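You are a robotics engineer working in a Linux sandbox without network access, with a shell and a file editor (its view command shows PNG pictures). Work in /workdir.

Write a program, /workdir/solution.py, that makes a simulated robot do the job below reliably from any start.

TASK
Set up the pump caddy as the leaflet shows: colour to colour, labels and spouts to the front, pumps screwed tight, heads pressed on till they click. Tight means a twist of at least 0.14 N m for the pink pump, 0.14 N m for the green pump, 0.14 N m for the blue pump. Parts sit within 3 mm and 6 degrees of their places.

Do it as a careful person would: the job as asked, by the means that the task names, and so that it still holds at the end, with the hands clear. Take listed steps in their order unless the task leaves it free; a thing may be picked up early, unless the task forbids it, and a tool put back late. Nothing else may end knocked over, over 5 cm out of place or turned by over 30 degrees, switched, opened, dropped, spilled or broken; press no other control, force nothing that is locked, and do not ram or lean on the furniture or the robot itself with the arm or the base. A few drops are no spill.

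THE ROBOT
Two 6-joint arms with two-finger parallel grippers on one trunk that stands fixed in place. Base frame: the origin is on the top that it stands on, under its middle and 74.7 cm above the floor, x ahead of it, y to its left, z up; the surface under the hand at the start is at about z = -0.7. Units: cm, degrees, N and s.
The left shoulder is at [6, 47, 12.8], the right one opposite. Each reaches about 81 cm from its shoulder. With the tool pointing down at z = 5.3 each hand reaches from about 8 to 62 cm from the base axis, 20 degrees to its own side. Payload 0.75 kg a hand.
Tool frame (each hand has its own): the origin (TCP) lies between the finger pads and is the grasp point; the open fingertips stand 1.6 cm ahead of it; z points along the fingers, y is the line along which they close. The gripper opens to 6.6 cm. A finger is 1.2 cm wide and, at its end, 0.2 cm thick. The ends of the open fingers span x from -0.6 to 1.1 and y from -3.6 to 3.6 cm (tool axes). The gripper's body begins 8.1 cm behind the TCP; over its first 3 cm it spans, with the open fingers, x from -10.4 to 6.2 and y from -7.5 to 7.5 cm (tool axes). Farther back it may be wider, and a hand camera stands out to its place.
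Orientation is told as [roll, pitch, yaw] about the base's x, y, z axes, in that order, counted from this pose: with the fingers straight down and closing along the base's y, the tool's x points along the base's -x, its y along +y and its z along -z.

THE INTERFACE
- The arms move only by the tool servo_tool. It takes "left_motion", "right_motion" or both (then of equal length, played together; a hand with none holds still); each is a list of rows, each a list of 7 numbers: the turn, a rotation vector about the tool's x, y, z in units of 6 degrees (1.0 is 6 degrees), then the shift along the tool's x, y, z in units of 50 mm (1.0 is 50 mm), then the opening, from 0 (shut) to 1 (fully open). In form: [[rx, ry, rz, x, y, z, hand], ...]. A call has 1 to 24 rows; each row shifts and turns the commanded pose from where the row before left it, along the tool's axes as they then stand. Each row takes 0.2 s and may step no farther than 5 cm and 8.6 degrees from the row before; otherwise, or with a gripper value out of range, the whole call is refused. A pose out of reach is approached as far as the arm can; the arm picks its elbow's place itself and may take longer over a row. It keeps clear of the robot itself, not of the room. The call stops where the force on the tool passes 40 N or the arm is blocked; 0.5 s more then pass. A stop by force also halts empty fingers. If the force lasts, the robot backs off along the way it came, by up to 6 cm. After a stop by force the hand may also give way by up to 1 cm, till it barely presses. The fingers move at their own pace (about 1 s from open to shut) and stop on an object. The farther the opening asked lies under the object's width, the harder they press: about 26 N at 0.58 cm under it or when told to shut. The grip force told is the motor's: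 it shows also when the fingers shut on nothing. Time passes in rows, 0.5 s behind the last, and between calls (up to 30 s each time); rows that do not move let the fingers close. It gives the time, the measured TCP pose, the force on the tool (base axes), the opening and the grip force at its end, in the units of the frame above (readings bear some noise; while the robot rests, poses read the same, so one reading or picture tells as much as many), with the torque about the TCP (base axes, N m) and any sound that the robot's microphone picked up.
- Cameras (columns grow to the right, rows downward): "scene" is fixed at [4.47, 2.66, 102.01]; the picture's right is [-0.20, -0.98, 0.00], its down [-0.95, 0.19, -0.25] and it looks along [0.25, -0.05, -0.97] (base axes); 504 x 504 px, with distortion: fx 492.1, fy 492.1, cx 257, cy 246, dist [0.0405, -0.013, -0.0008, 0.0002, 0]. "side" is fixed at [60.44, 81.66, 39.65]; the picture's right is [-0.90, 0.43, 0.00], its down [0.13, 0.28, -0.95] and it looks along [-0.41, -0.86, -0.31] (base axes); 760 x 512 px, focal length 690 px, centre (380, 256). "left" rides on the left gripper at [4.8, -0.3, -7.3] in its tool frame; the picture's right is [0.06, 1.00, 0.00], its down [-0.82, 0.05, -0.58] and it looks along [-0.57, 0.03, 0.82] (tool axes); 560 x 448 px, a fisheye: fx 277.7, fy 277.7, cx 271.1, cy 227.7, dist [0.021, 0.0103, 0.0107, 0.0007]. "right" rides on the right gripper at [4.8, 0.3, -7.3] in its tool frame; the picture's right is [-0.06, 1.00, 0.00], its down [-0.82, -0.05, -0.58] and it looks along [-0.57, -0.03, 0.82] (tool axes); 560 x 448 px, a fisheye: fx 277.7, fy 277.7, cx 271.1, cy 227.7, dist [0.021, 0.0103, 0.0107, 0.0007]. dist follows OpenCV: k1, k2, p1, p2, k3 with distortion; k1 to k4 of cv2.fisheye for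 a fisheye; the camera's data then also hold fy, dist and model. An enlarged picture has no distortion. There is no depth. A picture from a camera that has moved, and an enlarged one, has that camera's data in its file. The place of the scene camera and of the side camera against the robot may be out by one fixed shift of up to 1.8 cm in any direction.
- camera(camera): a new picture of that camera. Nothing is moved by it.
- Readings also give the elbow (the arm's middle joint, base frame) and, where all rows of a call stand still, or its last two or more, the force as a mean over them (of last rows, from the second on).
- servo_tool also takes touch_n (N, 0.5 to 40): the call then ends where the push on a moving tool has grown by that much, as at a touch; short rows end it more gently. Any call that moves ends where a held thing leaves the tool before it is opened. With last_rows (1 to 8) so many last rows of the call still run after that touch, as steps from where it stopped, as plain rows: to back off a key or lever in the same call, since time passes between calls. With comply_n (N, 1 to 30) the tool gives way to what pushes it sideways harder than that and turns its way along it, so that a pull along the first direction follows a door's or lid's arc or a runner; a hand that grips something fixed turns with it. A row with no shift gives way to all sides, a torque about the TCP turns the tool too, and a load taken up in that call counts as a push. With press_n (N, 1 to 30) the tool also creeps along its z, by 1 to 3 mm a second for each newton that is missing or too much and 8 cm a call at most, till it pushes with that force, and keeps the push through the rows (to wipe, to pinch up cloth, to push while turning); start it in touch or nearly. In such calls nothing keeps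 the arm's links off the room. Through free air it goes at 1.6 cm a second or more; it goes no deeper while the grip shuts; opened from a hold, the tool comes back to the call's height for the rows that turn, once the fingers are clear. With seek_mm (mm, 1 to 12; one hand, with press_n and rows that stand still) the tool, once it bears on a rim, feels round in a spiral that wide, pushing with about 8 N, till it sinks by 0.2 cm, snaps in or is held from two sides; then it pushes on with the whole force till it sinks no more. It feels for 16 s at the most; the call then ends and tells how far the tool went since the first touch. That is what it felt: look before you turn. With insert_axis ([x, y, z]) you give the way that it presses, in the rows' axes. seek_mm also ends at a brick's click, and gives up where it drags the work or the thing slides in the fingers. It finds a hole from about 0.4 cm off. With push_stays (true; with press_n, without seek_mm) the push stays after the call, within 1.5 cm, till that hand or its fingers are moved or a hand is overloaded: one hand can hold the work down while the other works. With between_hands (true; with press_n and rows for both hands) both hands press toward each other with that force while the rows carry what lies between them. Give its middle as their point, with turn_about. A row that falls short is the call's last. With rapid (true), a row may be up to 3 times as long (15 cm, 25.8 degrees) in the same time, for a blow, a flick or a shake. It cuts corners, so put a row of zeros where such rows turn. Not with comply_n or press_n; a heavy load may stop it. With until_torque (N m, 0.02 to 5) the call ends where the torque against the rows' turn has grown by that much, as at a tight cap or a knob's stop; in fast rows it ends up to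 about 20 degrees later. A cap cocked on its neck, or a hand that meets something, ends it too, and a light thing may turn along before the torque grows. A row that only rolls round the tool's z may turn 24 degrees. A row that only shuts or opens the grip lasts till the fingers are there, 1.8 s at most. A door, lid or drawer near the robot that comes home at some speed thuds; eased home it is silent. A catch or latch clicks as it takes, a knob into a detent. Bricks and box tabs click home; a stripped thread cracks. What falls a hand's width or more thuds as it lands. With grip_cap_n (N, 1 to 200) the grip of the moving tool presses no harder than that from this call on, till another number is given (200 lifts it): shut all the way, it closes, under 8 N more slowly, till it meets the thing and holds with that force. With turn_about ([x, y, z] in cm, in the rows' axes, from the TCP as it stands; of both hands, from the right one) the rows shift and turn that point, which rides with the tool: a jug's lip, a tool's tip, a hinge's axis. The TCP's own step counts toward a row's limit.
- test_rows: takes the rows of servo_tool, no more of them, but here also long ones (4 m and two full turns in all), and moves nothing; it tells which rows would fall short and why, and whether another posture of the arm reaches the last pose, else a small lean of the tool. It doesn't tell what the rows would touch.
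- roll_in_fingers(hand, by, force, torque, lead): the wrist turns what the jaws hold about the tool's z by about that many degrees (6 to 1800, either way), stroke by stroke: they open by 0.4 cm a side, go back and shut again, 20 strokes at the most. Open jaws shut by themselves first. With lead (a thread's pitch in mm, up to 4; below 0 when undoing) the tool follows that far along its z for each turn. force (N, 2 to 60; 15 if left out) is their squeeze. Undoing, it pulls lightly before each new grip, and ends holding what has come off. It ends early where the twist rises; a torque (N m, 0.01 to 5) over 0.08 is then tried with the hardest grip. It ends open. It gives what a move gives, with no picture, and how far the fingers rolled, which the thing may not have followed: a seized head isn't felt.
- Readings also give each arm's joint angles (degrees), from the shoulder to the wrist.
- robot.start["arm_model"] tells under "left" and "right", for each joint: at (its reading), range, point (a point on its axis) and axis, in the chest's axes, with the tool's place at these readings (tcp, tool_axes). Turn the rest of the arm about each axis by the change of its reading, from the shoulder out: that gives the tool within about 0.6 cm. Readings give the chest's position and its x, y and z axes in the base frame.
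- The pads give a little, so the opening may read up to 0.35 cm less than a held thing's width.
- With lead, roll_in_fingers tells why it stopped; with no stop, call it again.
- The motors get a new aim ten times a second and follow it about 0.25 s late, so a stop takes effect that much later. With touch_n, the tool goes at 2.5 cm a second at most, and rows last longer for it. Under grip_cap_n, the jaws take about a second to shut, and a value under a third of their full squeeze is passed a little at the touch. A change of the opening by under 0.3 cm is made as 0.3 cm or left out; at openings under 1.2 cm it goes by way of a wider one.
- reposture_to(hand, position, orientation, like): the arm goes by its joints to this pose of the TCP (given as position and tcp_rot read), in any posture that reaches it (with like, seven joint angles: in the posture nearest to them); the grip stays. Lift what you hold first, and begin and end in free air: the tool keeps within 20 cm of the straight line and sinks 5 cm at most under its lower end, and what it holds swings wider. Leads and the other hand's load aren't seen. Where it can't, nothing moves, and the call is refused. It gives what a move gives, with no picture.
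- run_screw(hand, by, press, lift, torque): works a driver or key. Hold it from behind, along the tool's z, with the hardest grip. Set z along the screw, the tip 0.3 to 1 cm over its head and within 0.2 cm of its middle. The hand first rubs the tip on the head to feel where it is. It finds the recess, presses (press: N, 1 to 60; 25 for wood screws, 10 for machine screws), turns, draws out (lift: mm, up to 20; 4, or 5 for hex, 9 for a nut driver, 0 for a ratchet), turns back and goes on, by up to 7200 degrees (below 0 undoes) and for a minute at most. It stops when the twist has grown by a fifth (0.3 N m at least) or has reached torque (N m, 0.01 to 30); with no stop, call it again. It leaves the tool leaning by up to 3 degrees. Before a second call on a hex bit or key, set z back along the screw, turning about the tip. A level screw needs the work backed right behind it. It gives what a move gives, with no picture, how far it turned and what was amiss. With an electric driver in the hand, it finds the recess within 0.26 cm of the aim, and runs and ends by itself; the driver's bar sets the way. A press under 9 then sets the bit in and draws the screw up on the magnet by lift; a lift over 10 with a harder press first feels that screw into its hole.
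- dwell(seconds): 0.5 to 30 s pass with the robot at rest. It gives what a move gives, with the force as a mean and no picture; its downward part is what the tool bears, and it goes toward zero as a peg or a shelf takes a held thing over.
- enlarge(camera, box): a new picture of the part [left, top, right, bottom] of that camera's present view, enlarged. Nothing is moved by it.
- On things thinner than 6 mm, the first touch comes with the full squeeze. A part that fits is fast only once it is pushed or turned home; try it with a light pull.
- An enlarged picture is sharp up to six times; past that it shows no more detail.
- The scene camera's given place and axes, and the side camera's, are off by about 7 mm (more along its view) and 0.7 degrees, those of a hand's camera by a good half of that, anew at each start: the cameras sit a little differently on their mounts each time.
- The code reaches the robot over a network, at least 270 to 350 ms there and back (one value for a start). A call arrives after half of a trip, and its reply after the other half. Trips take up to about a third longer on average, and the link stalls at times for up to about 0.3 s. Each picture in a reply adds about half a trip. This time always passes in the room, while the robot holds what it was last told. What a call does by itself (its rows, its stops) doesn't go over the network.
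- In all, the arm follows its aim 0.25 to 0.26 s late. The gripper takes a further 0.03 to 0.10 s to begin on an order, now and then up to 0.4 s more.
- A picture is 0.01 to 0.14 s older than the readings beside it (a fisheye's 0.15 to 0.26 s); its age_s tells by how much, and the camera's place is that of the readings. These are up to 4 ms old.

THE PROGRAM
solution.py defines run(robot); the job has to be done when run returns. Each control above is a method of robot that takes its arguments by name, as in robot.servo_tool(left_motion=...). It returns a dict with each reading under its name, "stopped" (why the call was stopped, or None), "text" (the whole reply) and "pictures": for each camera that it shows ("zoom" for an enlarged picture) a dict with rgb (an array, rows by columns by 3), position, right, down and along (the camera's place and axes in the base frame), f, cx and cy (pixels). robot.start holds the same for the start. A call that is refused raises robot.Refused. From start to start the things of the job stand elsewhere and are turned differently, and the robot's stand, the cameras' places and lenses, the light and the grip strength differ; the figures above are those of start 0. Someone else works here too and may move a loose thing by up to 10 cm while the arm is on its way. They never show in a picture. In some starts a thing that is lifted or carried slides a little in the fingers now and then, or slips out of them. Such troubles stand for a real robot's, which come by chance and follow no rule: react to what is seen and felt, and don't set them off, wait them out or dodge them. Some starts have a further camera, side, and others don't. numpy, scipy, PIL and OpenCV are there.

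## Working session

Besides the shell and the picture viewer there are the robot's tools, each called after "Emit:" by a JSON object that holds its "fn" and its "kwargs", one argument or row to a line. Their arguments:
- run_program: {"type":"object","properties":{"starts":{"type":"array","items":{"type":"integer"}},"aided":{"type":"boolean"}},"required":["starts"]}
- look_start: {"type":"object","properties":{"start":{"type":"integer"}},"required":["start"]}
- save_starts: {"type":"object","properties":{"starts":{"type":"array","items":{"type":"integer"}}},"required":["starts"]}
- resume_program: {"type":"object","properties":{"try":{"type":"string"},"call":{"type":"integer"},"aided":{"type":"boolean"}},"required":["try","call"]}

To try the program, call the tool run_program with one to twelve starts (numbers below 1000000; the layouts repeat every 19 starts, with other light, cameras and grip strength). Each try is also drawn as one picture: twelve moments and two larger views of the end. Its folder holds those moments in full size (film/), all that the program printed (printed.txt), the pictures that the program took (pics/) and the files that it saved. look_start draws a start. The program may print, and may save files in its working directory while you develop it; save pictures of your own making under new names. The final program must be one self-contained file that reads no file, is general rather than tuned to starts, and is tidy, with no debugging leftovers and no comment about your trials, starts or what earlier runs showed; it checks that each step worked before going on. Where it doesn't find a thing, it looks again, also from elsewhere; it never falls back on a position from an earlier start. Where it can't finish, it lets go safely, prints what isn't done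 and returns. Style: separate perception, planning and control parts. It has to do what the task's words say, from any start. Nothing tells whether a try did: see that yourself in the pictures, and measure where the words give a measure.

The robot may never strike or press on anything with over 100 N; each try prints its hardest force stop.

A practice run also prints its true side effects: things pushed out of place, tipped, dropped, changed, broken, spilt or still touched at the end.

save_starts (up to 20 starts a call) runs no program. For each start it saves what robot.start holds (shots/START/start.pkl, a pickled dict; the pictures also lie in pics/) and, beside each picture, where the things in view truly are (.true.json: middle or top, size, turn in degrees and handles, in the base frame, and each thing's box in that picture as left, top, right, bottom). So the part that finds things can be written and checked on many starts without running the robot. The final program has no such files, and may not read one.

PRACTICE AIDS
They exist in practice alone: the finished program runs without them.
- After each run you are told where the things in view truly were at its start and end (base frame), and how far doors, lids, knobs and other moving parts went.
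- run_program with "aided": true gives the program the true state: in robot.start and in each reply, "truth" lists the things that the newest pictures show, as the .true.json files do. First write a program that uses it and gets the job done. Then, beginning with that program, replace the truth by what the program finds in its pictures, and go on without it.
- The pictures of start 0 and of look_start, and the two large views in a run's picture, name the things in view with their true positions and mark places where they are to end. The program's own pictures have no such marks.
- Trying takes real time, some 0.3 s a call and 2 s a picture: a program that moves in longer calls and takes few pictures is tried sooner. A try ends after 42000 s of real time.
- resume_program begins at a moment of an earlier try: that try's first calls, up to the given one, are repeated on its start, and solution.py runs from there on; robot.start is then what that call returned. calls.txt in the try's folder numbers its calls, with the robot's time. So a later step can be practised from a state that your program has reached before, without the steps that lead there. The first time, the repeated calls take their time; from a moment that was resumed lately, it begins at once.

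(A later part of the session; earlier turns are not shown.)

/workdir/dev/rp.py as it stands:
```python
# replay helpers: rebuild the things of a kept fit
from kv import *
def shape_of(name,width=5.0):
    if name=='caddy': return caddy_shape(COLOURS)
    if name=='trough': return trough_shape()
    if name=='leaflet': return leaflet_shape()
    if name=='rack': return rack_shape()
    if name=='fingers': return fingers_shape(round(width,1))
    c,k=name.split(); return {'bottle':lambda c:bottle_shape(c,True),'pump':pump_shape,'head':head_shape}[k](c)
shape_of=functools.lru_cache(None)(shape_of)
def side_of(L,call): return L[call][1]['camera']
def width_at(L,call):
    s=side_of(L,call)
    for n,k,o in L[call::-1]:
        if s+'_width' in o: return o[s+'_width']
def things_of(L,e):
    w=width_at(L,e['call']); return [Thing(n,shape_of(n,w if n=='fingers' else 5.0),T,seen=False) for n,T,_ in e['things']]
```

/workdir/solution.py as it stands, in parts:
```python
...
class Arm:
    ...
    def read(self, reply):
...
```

```bash
cd /workdir && wc -l src/* && cat dev/t33.py && cat dev/build.py
```

```text
    34 src/00_head.py
   173 src/10_geometry.py
   228 src/20_models.py
   334 src/25_parts.py
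   282 src/30_vision.py
   148 src/32_search.py
    84 src/35_calib.py
   307 src/40_sight.py
   296 src/50_planning.py
   247 src/60_control.py
   492 src/70_task.py
  2625 total
from rp import *
import os
for c in (592,599,606,627):
    e=[e for e in K if e['call']==c][-1]; p=pic(L,e); T=things_of(L,e); b=Bottle('blue',Thing('caddy',None,np.eye(4)),7.2); b.shape=bottle_shape('blue',True)
    pl=shifted(next(t.pose for t in T if t.name=='blue bottle'),1.45*Z)
    m=fit_part(p,b,pl,[resting_spread(b,pl,k*.3,k*3)+spread(.1,.1) for k in (1,3)]+[loose_spread(b,pl,.45,6)],T); print(c,m.score,(m.place-pl)[:3,3])
import glob,sys
parts=sorted(glob.glob('/workdir/src/*.py'))+sys.argv[1:]
open('/workdir/solution.py','w').write(''.join(open(p).read() for p in parts))
```

```bash
cd /workdir/dev && sed -i "s/^import os$/L,K=load('022_start193')/" t33.py && timeout 500 python3 t33.py; cat rec.py; cat rp.py
```

```text
592 0.9523809523809523 [ 0.20  0.16 -1.28]
599 0.9333333333333333 [ 0.07  0.17 -0.24]
606 0.9555555555555556 [ 0.08  0.22 -0.24]
627 0.9555555555555556 [ 0.06  0.29 -0.24]

import pickle,traceback
class Rec:
    def __init__(s,robot): s.r=robot; s.start=robot.start; s.Refused=robot.Refused; s.log=[('start',{},dict(robot.start))]; s.truth={}; s.note(robot.start); s.t=0; globals()['REC']=s
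    def note(s,o):
        for t in o.get('truth') or []: s.truth[t['name']]=t
        s.t=o.get('time_s',getattr(s,'__dict__').get('t',0))
    def __getattr__(s,n):
        def f(**k):
            try: o=getattr(s.r,n)(**k)
            except s.Refused as e: log('REFUSED',n,str(e)[:200]); raise
            s.log.append((n,k,dict(o))); s.note(o)
            if o.get('heard'): log('HEARD',o['heard'])
            return o
        return f
    def save(s):
        chunk,size,k=[],0,0
        for e in s.log+[None]:
            if e is None or size>30e6: pickle.dump(chunk,open('log%02d.pkl'%k,'wb')); chunk,size,k=[],0,k+1
            if e is not None: chunk.append(e); size+=sum(p['rgb'].nbytes for p in (e[2].get('pictures') or {}).values())+6000
        pickle.dump(KEPT,open('kept.pkl','wb'))
np.set_printoptions(precision=2,suppress=True,linewidth=190,floatmode='fixed',sign=' ')
def rpy2R(rpy): return Rotation.from_euler('xyz',rpy,degrees=True).as_matrix()@FINGERS_DOWN
def fmt(tw): return str(tw/np.r_[1,1,1,DEG,DEG,DEG])
KEPT=[]; REC=None; LOGFILE=open('log.txt','w')
def log(*a):
    print('[%d %.0f]'%(len(REC.log)-1,REC.t) if REC else '',*a,file=LOGFILE,flush=True)
def truth_of(part):
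    n={'pink bottle':'pink shampoo bottle','green bottle':'green conditioner bottle','blue bottle':'blue body wash bottle','trough':'drip trough'}.get(part.name) or part.name.replace('head','pump head')
    t=REC.truth.get(n); return t and (t['centre'],t['yaw'],t['tilt'])
def keep_picture(p,fit):
    marks=[]
    for thing,points,normals,targets,sure,trust in fit.matches:
        marks.append(np.c_[p.project(apply(thing.pose,points)),fit.misses(thing,points,normals,targets),sure])
    KEPT.append(dict(call=len(REC.log)-1 if REC else 0,told=p.told,pose=p.pose,white=p.white,marks=np.vstack(marks) if marks else np.zeros((0,4)),things=[(t.name,t.pose,t.seen) for t in fit.things],
        priors=[(n,pr,c) for (n,_,c),pr in zip(fit.free,fit.priors)]))
_run=run
def run(robot):
    rb=Rec(robot)
    try: _run(rb)
    except Exception: log(traceback.format_exc()); print(traceback.format_exc()[-600:])
    finally: log('END'); rb.save()
# replay helpers: rebuild the things of a kept fit
from kv import *
def shape_of(name,width=5.0):
    if name=='caddy': return caddy_shape(COLOURS)
    if name=='trough': return trough_shape()
    if name=='leaflet': return leaflet_shape()
    if name=='rack': return rack_shape()
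    if name=='fingers': return fingers_shape(round(width,1))
    c,k=name.split(); return {'bottle':lambda c:bottle_shape(c,True),'pump':pump_shape,'head':head_shape}[k](c)
shape_of=functools.lru_cache(None)(shape_of)
def side_of(L,call): return L[call][1]['camera']
def width_at(L,call):
    s=side_of(L,call)
    for n,k,o in L[call::-1]:
        if s+'_width' in o: return o[s+'_width']
def things_of(L,e):
    w=width_at(L,e['call']); return [Thing(n,shape_of(n,w if n=='fingers' else 5.0),T,seen=False) for n,T,_ in e['things']]
```

```bash
cd /workdir && cat src/70_task.py
```

```text
# ======================================================================================
# The job: getting about and looking
# ======================================================================================

class Station:
    """The arms and the cameras at the work place."""

    SEARCH_POINTS = ((0, 0), (18, 4), (-18, 4), (0, 14), (0, -13), (-34, 6), (33, 4), (20, -12), (-20, -12))

    def __init__(self, robot):
        self.robot = robot
        self.arms = [Arm(robot, side) for side in SIDES]
        self.scene = SceneCamera(robot)
        self.world, self.eyes = None, {}

    def go(self, arm, goal, margin=2.0):
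        """Brings an arm to a posture, with the other arm out of the way."""
        if goal is None:
            raise Trouble(f"the {arm.side} arm cannot reach there")
        for other in self.arms:
            if other is not arm and goal is not PARKED:
                self.park(other)
        route = plan_route(arm, self.world, goal, margin)
        if route is None:
            raise Trouble(f"the {arm.side} arm has no free way")
        arm.travel(route)
        arm.correction = np.eye(4)

    def park(self, *arms):
        for arm in arms:
            if not is_parked(arm):
                self.go(arm, PARKED)
                arm.forget_aim()  # a stop of the other arm changes this one's aim too

    def survey(self):
        self.park(*self.arms)
        self.scene.survey()

    def prepare(self):
        for arm in self.arms:
            arm.travel([PARKED])
        self.world = self.scene.find_caddy() or self.scene.find_caddy()
        if self.world is None:
            raise Trouble("the caddy is not to be seen")
        self.scene.survey()
        for arm in self.arms:
            arm.calibration = Calibration(arm.kinematics, self.world.base, arm.told_mount)
            self.eyes[arm] = HandCamera(self.robot, arm, self.world)
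            self.calibrate(arm)
            self.world.base = arm.calibration.base
        self.survey()

    def calibrate(self, arm):
        """Looks at the caddy from postures as unlike as may be, to learn how the arm's readings err."""
        eye, used, good = self.eyes[arm], [], 0
        while good < 6 and len(used) < 10:
            first = good == 0
            slopes, distance, margin = ((15, 30), 27, 3.9) if first else ((10, 28, 45, 60), 21, 2.5)
            views = plan_views([arm], self.world, CADDY_SIZE * Z, slopes, distance, margin)
            if not views:
                break
            view = max(views, key=lambda view: min([np.linalg.norm(view.posture - q) for q in used] + [90]) - 30 * view.cost)
            used.append(view.posture)
            self.go(arm, view.posture, margin - 0.4)
            picture = eye.shoot()
            if first:
                eye.fix_mount()
            if eye.first_fix() if first else eye.fix_hand():
                good += 1
                eye.white = picture.white if eye.white is None else eye.white
        log("calib", arm.calibration.values[:12], arm.calibration.values[12:18], arm.calibration.values[18:])
        if good < 2:
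            raise Trouble(f"the {arm.side} hand's camera does not make out the caddy")

    def look(self, arm):
        if arm.held and not arm.grips_load:
            raise Trouble(f"the {arm.held.name} has slipped from the fingers")
        self.eyes[arm].look()
        return self.eyes[arm]

    def look_round(self, target, slopes, distance, count, gain=lambda eye: 1.0):
        """Looks at a point from one place after another. Yields the camera that has looked."""
        taken = []
        while len(taken) < count:
            view = best_view(plan_views(self.arms, self.world, target, slopes, distance), gain, taken)
            if view is None:
                return
            taken.append(view)
            view.arm.opening = FULL_OPENING
            self.go(view.arm, view.posture)
            yield self.look(view.arm)

    def examine(self, part):
        """Looks at a part from close by until two views agree on how it lies. If none do, it is lost."""
        for eye in self.look_round(part.last_seen, (15, 35), 21, 3):
            found = eye.search(part)
            log("examine", part.name, None if found is None else (found[:3, 3], found[2, :3]))
            if found is not None:
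                agreed = abs(apply(found, part.shape.vertices) - apply(part.pose, part.shape.vertices)).max() < 0.9
                if not agreed:
                    part.lose()
                part.note(found)
                if isinstance(part, Bottle):
                    eye.read_label(part)
                if agreed:
                    return
        part.lose()

    def search(self, part):
        """Finds a part with the hand cameras: where it is thought to be, near its last place, all over the work top."""
        if part.seated:
            self.inspect([part])
        elif part.pose is not None:
            self.examine(part)
        points = sorted(self.SEARCH_POINTS, key=lambda point: np.linalg.norm(point - part.last_seen[:2]))
        for point, count in [(part.last_seen[:2], 3)] + [(point, 1) for point in points]:
            for eye in self.look_round(np.r_[point, 4], (20, 45), 23, count) if part.pose is None else ():
                found = eye.search(part)
                if found is not None:
                    part.note(found)
                    self.examine(part)
                if part.pose is not None:
                    break
        if part.pose is None:
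            raise Trouble(f"the {part.name} is not to be found")

    def take_stock(self, part):
        """After a mishap with a part: looks whether the other things have stayed in their places, and finds it."""
        self.survey()
        others = [other for other in self.world.parts if other.seated and other.host is self.world.caddy and other is not part]
        if others:
            self.inspect(others)
        if part.host_in_place:
            self.search(part)

    def find_label(self, bottle):
        """Looks at the sides of a standing bottle until it is known which one bears the label."""
        for eye in self.look_round(apply(bottle.pose, LABEL_HEIGHT * Z), (40, 52, 64), 20, 5,
                                   lambda point: bottle.shows_to(point, self.world.things(bottle))):
            eye.sight(bottle, bottle.pose)
            eye.read_label(bottle)
            if bottle.label_known:
                return

    def inspect(self, parts):
        """Looks at parts in the caddy; at those that do not show well or do not seem right, from elsewhere too."""
        doubted, unseen = list(parts), set(parts)

        def shown(part, point):
            return part.shows_to(point, self.world.things(part))

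        middle = np.mean([part.last_seen for part in parts], axis=0)
        for eye in self.look_round(middle, (28, 45), 22, 3, lambda point: sum(shown(part, point) for part in doubted)):
            for part in list(doubted):
                found = eye.locate(part, part.pose, 0.15, 1.5)
                if found is not None:
                    part.note(found)
                    unseen.discard(part)
                    if isinstance(part, Bottle):
                        eye.read_label(part)
                    if part.done and shown(part, eye.picture.pose[:3, 3]) > 0.5:
                        doubted.remove(part)
                log("inspect", part.name, found is not None, part.done, part in doubted, None if found is None else (found[:3, 3], "%.1f" % (yaw_of(found) / DEG)))
            if not doubted:
                break
        for part in unseen:
            part.lose()


# ======================================================================================
# The job: handling the parts
# ======================================================================================

class Fitter:
    """Takes the parts to their seats and fastens them there."""

    NUDGES = 0.15 * np.array([[0, 0, 0], [0, 0, 0], X, -X, Y, -Y])  # where to aim, try by try, at an opening
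    WOUND_BACK, WOUND_ON, WRIST_END = -150.0, 138.0, 164.0  # the wrist's roll in screwing, degrees
    SHAKE = 14.0  # degrees by which the open hand rolls to and fro to come free of a part
    TWIST_RISE = 0.09  # N m
    TWIST_FREE, TWIST_TIGHT, TWIST_FULL = 0.12, 0.2, 0.27  # N m as read, with about 0.05 of the wrist's own friction
    CLICK_FORCES = (14, 18, 22, 26, 30, 35)  # N

    def __init__(self, station):
        self.station, self.arms, self.world = station, station.arms, station.world
        self.tried = collections.defaultdict(collections.Counter)  # for each part, how often each arm and grip was used

    # ---- taking and leaving

    def close_in(self, arm, part, grip, place):
        """Brings the open fingers round a resting part, looking on the way. Gives the part's pose."""
        arm.opening = opening_for(part, grip)
        self.station.go(arm, arm.solve(stand_off(arm, place @ grip.tool, part.approach)))
        place = self.station.look(arm).sight(part, place)
        arm.move(stand_off(arm, place @ grip.tool, part.approach - 1.5))
        place = self.station.look(arm).sight(part, place)
        lag = arm.push(backed(place @ grip.tool, 0.9))
        if lag > 0.7 or arm.push(place @ grip.tool) > max(0.45, lag + 0.3):
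            raise Trouble(f"the fingers met something on their way to the {part.name}")
        arm.settle(place @ grip.tool, shift=0.1, turn=1.0 * DEG, tries=3)
        return place

    def shut(self, arm, part, grip):
        arm.grip = grip
        arm.set_opening(0.0)
        log("gripped", part.name, arm.width, arm.reply[arm.side + "_grip_force"])
        if not arm.grips_load:
            raise Trouble(f"the fingers did not close on the {part.name}")

    def came_along(self, arm, part, tool):
        """Looks whether a part has moved with the hand since the tool was in that pose."""
        eye = self.station.look(arm)
        along = arm.tool @ inverse(tool) @ part.pose
        found = eye.locate(part, along)
        log("along?", part.name, None if found is None else (found - along)[:3, 3])
        return found is not None and np.linalg.norm((found - along)[:3, 3]) < 0.7

    def lift_off(self, arm, height):
        """Lifts the load, unless it lifts its bottle too. Tells whether it came free."""
        part, tool = arm.held, arm.tool
        if isinstance(part.host, Part) and part.over_seat(arm.load):
            arm.move(shifted(tool, 1.6 * Z))
            if self.came_along(arm, part.hosts[-2], tool):
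                arm.push(tool)
                part.caught = True
                return False
        arm.move(shifted(tool, Z * height))
        return True

    def take(self, part, leg):
        arm = leg.arm
        place = self.close_in(arm, part, leg.grip, leg.start)
        self.shut(arm, part, leg.grip)
        arm.held, arm.hold, part.seated = part, inverse(arm.tool) @ place, False
        self.station.look(arm)
        if not self.lift_off(arm, part.lift(place)):
            raise Trouble(f"the {part.name} holds on to its bottle")

    def draw_back(self, arm, part):
        """Draws the open hand back from a part, and makes sure that the part does not come along on a finger."""
        tool = arm.tool
        clear = stand_off(arm, tool, part.approach)
        for shake in (part.clings, True, True):
            for way in (1, -1) if shake else ():
                arm.roll(way * math.copysign(self.SHAKE, self.WOUND_ON - arm.solve(tool) @ arm.kinematics.roll))
            arm.move(blend(tool, clear, 1.6 / part.approach))
            if not self.came_along(arm, part, tool):
                break
            log("CLINGS", part.name)
            arm.push(tool)
        arm.move(clear)

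    def let_go(self, arm):
        """Opens the fingers, draws back and looks how the part has come to rest."""
        part = arm.held
        arm.relax()
        part.pose, arm.held = arm.load, None
        arm.set_opening(opening_for(part, arm.grip))
        self.draw_back(arm, part)
        self.station.look(arm).sight(part, part.pose)

    @staticmethod
    def over(arm, end, height):
        """The tool's pose that holds the load so high over a pose."""
        return shifted(end, Z * height) @ inverse(arm.hold)

    def hover(self, arm, end, height, leading=0.0):
        """Holds the load right over its goal, most exactly at the height `leading` on its axis."""
        target = self.over(arm, end, height)
        arm.move(target)
        reach = np.linalg.norm(arm.held.shape.vertices[:, :2], axis=1).max()
        arm.settle(target, apply(arm.hold, Z * leading), turn=np.array([0.7 * DEG, 0.7 * DEG, 0.04 / reach]))

    def set_down(self, arm, end):
        """Leaves the load in a resting pose."""
        lift = arm.held.lift(end)
        self.station.go(arm, arm.solve(self.over(arm, end, lift + 0.8)))
        self.station.look(arm)
        self.hover(arm, end, lift - 0.8)
        for height in (0.5, 0.0, -0.4, -0.8):
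            if arm.push(self.over(arm, end, height)) > 0.25 + max(height, 0):
                break
        self.let_go(arm)

    # ---- putting in

    def sink(self, arm, end, height):
        """Lowers the load to a height over its goal, pressing if it sticks. Tells whether it got there."""
        target = self.over(arm, end, height)
        arm.push(target)
        for share in (0.4, 1.0):
            if arm.tool[2, 3] - target[2, 3] > 0.15 + 0.15 * share:
                arm.press(target, share * arm.held.seating_force, apply(arm.hold, arm.held.middle))
        log("sunk to", arm.load[:3, 3] - end[:3, 3], "of %.2f" % height)
        return arm.tool[2, 3] - target[2, 3] < 0.33

    def enter(self, arm, end, gate):
        """Brings the load into the opening that it meets at this height. Gives the pose of the seat as found."""
        part = arm.held
        leading = part.shape.vertices[:, 2].min() + part.gates[0] - gate
        for tries, nudge in enumerate(self.NUDGES):
            if tries and not self.lift_off(arm, 1.0):
                return end
            goal = shifted(end, nudge)
            arm.move(self.over(arm, goal, gate + 1.0))
            self.station.look(arm)
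            self.hover(arm, goal, gate + 0.35, leading)
            if self.sink(arm, goal, gate - part.lead_in):
                return goal
        raise Trouble(f"the {part.name} does not go in")

    def insert(self, arm, end):
        """Puts the load in its seat."""
        part = arm.held
        turn, above = inverse(part.seat) @ end, self.over(arm, end, part.lift(end))
        if isinstance(part, Head):  # from right above, it would hide the stem
            above = shifted(above, 4 * above[:3, 1] * np.sign(above[:3, 1] @ (arm.shoulder - above[:3, 3])))
        self.station.go(arm, arm.solve(above))
        eye = self.station.look(arm)
        if isinstance(part.host, Part):
            found = eye.locate(part.host, part.host.pose, 0.1, 1.0)
            if found is not None:
                part.host.pose = shifted(part.host.pose, np.clip((found - part.host.pose)[:3, 3], -0.2, 0.2) * [1, 1, 0])
        end = part.seat @ turn
        for gate in part.gates:
            goal = self.enter(arm, end, gate)
        if not part.proud:
            self.sink(arm, goal, -0.1)
        if isinstance(part, Head) and not arm.grip.lean:  # leaning, the wrist is too soft to press straight
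            self.click(arm, goal)
        self.let_go(arm)
        log("inserted", part.name, part.seated, part.fastened, part.pose[:3, 3])

    # ---- fastening

    def click(self, arm, end):
        """Presses the held head ever harder until it is heard to click."""
        head, home, arm.sounds = arm.held, self.over(arm, end, 0.0), ""
        for force in self.CLICK_FORCES:
            stopped = arm.press(home, force, arm.hold[:3, 3])
            head.fastened = head.caught = bool(re.search("snap|click", arm.sounds))
            if head.fastened or stopped or arm.tool[2, 3] < home[2, 3] - 0.45:
                return

    def press_on(self, head):
        """Grips a head on its stem from above, turns its spout to the front and presses it home."""
        arm, grip = plan_on_seat(self.arms, self.world, head, head.pressing_grips)
        place = self.close_in(arm, head, grip, head.pose)
        self.shut(arm, head, grip)
        arm.held, arm.hold = head, inverse(arm.tool) @ place
        arm.push(self.over(arm, head.seat, head.height_over_seat))
        if not head.fastened:
            self.click(arm, head.seat)
        self.let_go(arm)
        head.fastened = head.caught = head.fastened or head.seated and head.height_over_seat < 0.12

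    def stroke(self, arm, snug):
        """Turns the gripped collar on until it is tight or the wrist is at its end. Gives the greatest twist."""
        if not snug:
            arm.press(arm.tool, 2.5, np.zeros(3))
            stopped = arm.roll(self.WOUND_ON - arm.rolled, 12.0, until_torque=self.TWIST_RISE)
            log("stroke to %.0f twist %.2f" % (arm.rolled, arm.twist), arm.tool[:3, 3], arm.reply[arm.side + "_contact_force"], arm.width)
            if not stopped and arm.twist < self.TWIST_FREE:
                return arm.twist
        start, width, twists = arm.tool[:3, 3], arm.width, [0.0]
        while len(twists) < 12 and max(twists) < self.TWIST_FULL and arm.rolled < self.WRIST_END:
            arm.roll(4.0)
            twists.append(arm.twist)
            log("  slice %.0f twist %.2f" % (arm.rolled, arm.twist), arm.tool[:3, 3] - start, arm.reply[arm.side + "_contact_force"], arm.width)
            slipping = np.linalg.norm(arm.tool[:3, 3] - start) > 0.25 or arm.width < width - 0.06
            if slipping or len(twists) > 4 and max(twists) < self.TWIST_FREE:
                break
        return max(twists)

    def tighten(self, pump):
        """Screws a pump down until it holds the twist in two grips running and its collar is at the shoulder."""
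        arm, grip = plan_on_seat(self.arms, self.world, pump, pump.twisting_grips, self.WOUND_BACK)
        place = self.close_in(arm, pump, grip, pump.pose)
        yaw, held_twist = yaw_of(place), False
        for _ in range(12):
            begin = arm.rolled
            self.shut(arm, pump, grip)
            tight = self.stroke(arm, held_twist) >= self.TWIST_TIGHT
            turned = arm.rolled - begin
            arm.relax()
            arm.set_opening(opening_for(pump, grip))
            arm.roll(-turned)
            arm.reposture(arm.q)
            place = level_pose(*self.station.look(arm).sight(pump, place)[:3, 3], yaw)
            log("STROKE turned %.0f tight %s height %.2f" % (turned, tight, pump.height_over_seat), place[:3, 3], truth_of(pump))
            pump.caught = pump.height_over_seat < pump.proud + 0.2
            pump.fastened = tight and held_twist and turned < 40 and pump.height_over_seat < 0.3
            if pump.fastened or not pump.seated:
                break
            held_twist = tight
            arm.settle(place @ grip.tool, shift=0.08, turn=np.array([0.7, 0.7, 5]) * DEG, tries=4)
        self.draw_back(arm, pump)

    # ---- one part from where it lies to done

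    def advance(self, part):
        """Does the next thing that the part needs."""
        if isinstance(part, Bottle) and part.upright and not part.label_known:
            self.station.find_label(part)
        if not (part.seated or part.caught):
            leg = GripPlanner(self.arms, self.world, part).plan(self.tried[part])
            log("LEG", part.name, leg.arm.side, "lean", leg.grip.lean, "at", leg.grip.point, "cost %.2f" % leg.cost, leg.final, leg.end[:3, 3])
            self.tried[part][leg.arm, leg.grip] += 1
            self.take(part, leg)
            (self.insert if leg.final else self.set_down)(leg.arm, leg.end)
        if (part.seated or part.caught) and not part.done:
            (self.tighten if isinstance(part, Pump) else self.press_on)(part)

    def free_hand(self, arm):
        """After a mishap: puts back what the hand still holds, and draws the hand clear."""
        part = arm.held
        if part and arm.grips_load and not part.caught:
            with contextlib.suppress(Trouble):
                height = part.lift(arm.load) - (arm.load - part.seat)[2, 3] if part.over_seat(arm.load) else 0.0
                if height <= 0 or self.lift_off(arm, height):
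                    self.set_down(arm, part.pose)
        if arm.held:
            if arm.grips_load and not part.caught:
                self.lower_to_rest(arm)
            part.pose, arm.held = arm.load, None
            if not part.caught:
                part.lose()
        if not is_parked(arm):
            arm.relax()
            arm.set_opening(min(arm.width + 1.0, FULL_OPENING))
            for target in (backed(arm.tool, 4), backed(arm.tool, 2), shifted(arm.tool, 2 * Z)):
                with contextlib.suppress(Trouble):
                    arm.move(target)
                    break

    @staticmethod
    def lower_to_rest(arm):
        """Lowers the load onto whatever is under it."""
        with contextlib.suppress(Trouble):
            while apply(arm.load, arm.held.shape.vertices)[:, 2].min() > -BOARD_THICKNESS:
                if arm.push(shifted(arm.tool, -Z)) > 0.7:
                    break

    def install(self, part, attempts=10):
        """Works on a part until it is done, or the same thing has gone wrong again and again."""
        troubles, unsure = collections.Counter(), False
        for _ in range(attempts):
            try:
                if unsure or part.pose is None:
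                    self.station.take_stock(part)
                if part.host_in_place and not part.done:
                    self.advance(part)
                unsure = False
            except Trouble as trouble:
                print(f"Setback: {trouble}.")
                log("TROUBLE", part.name, trouble)
                troubles[str(trouble)] += 1
                unsure = True
                for arm in self.arms:
                    self.free_hand(arm)
            if part.done and not unsure or not part.host_in_place or max(troubles.values(), default=0) > 2:
                return


def assemble(station):
    """Takes the leaflet's steps in their order, and goes on only when a step has worked."""
    fitter, steps = Fitter(station), station.world.steps
    rounds = [0] * len(steps)
    while True:
        step = next((k for k, parts in enumerate(steps) if not all(part.done for part in parts)), None)
        if step is None or rounds[step] == 3:
            return
        rounds[step] += 1
        for part in far_seats_first(steps[step]):
            if not part.done:
                fitter.install(part)
        if all(part.done for part in steps[step]):
            station.inspect(steps[step])


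def run(robot):
    station = Station(robot)
    try:
        station.prepare()
        assemble(station)
        station.park(*station.arms)
    except Trouble as trouble:
        print(f"Stopped: {trouble}.")
    left = [part.name for part in station.world.parts if not part.done] if station.world else ["everything"]
    print("Not done: " + ", ".join(left) + "." if left else "The pump caddy is set up.")
```

```bash
cd /workdir && python3 dev/build.py dev/rec.py && python3 -c "import ast;ast.parse(open('solution.py').read())" && rm -rf bak/src_023 && cp -r src bak/src_023
```

```text
(no output)
```

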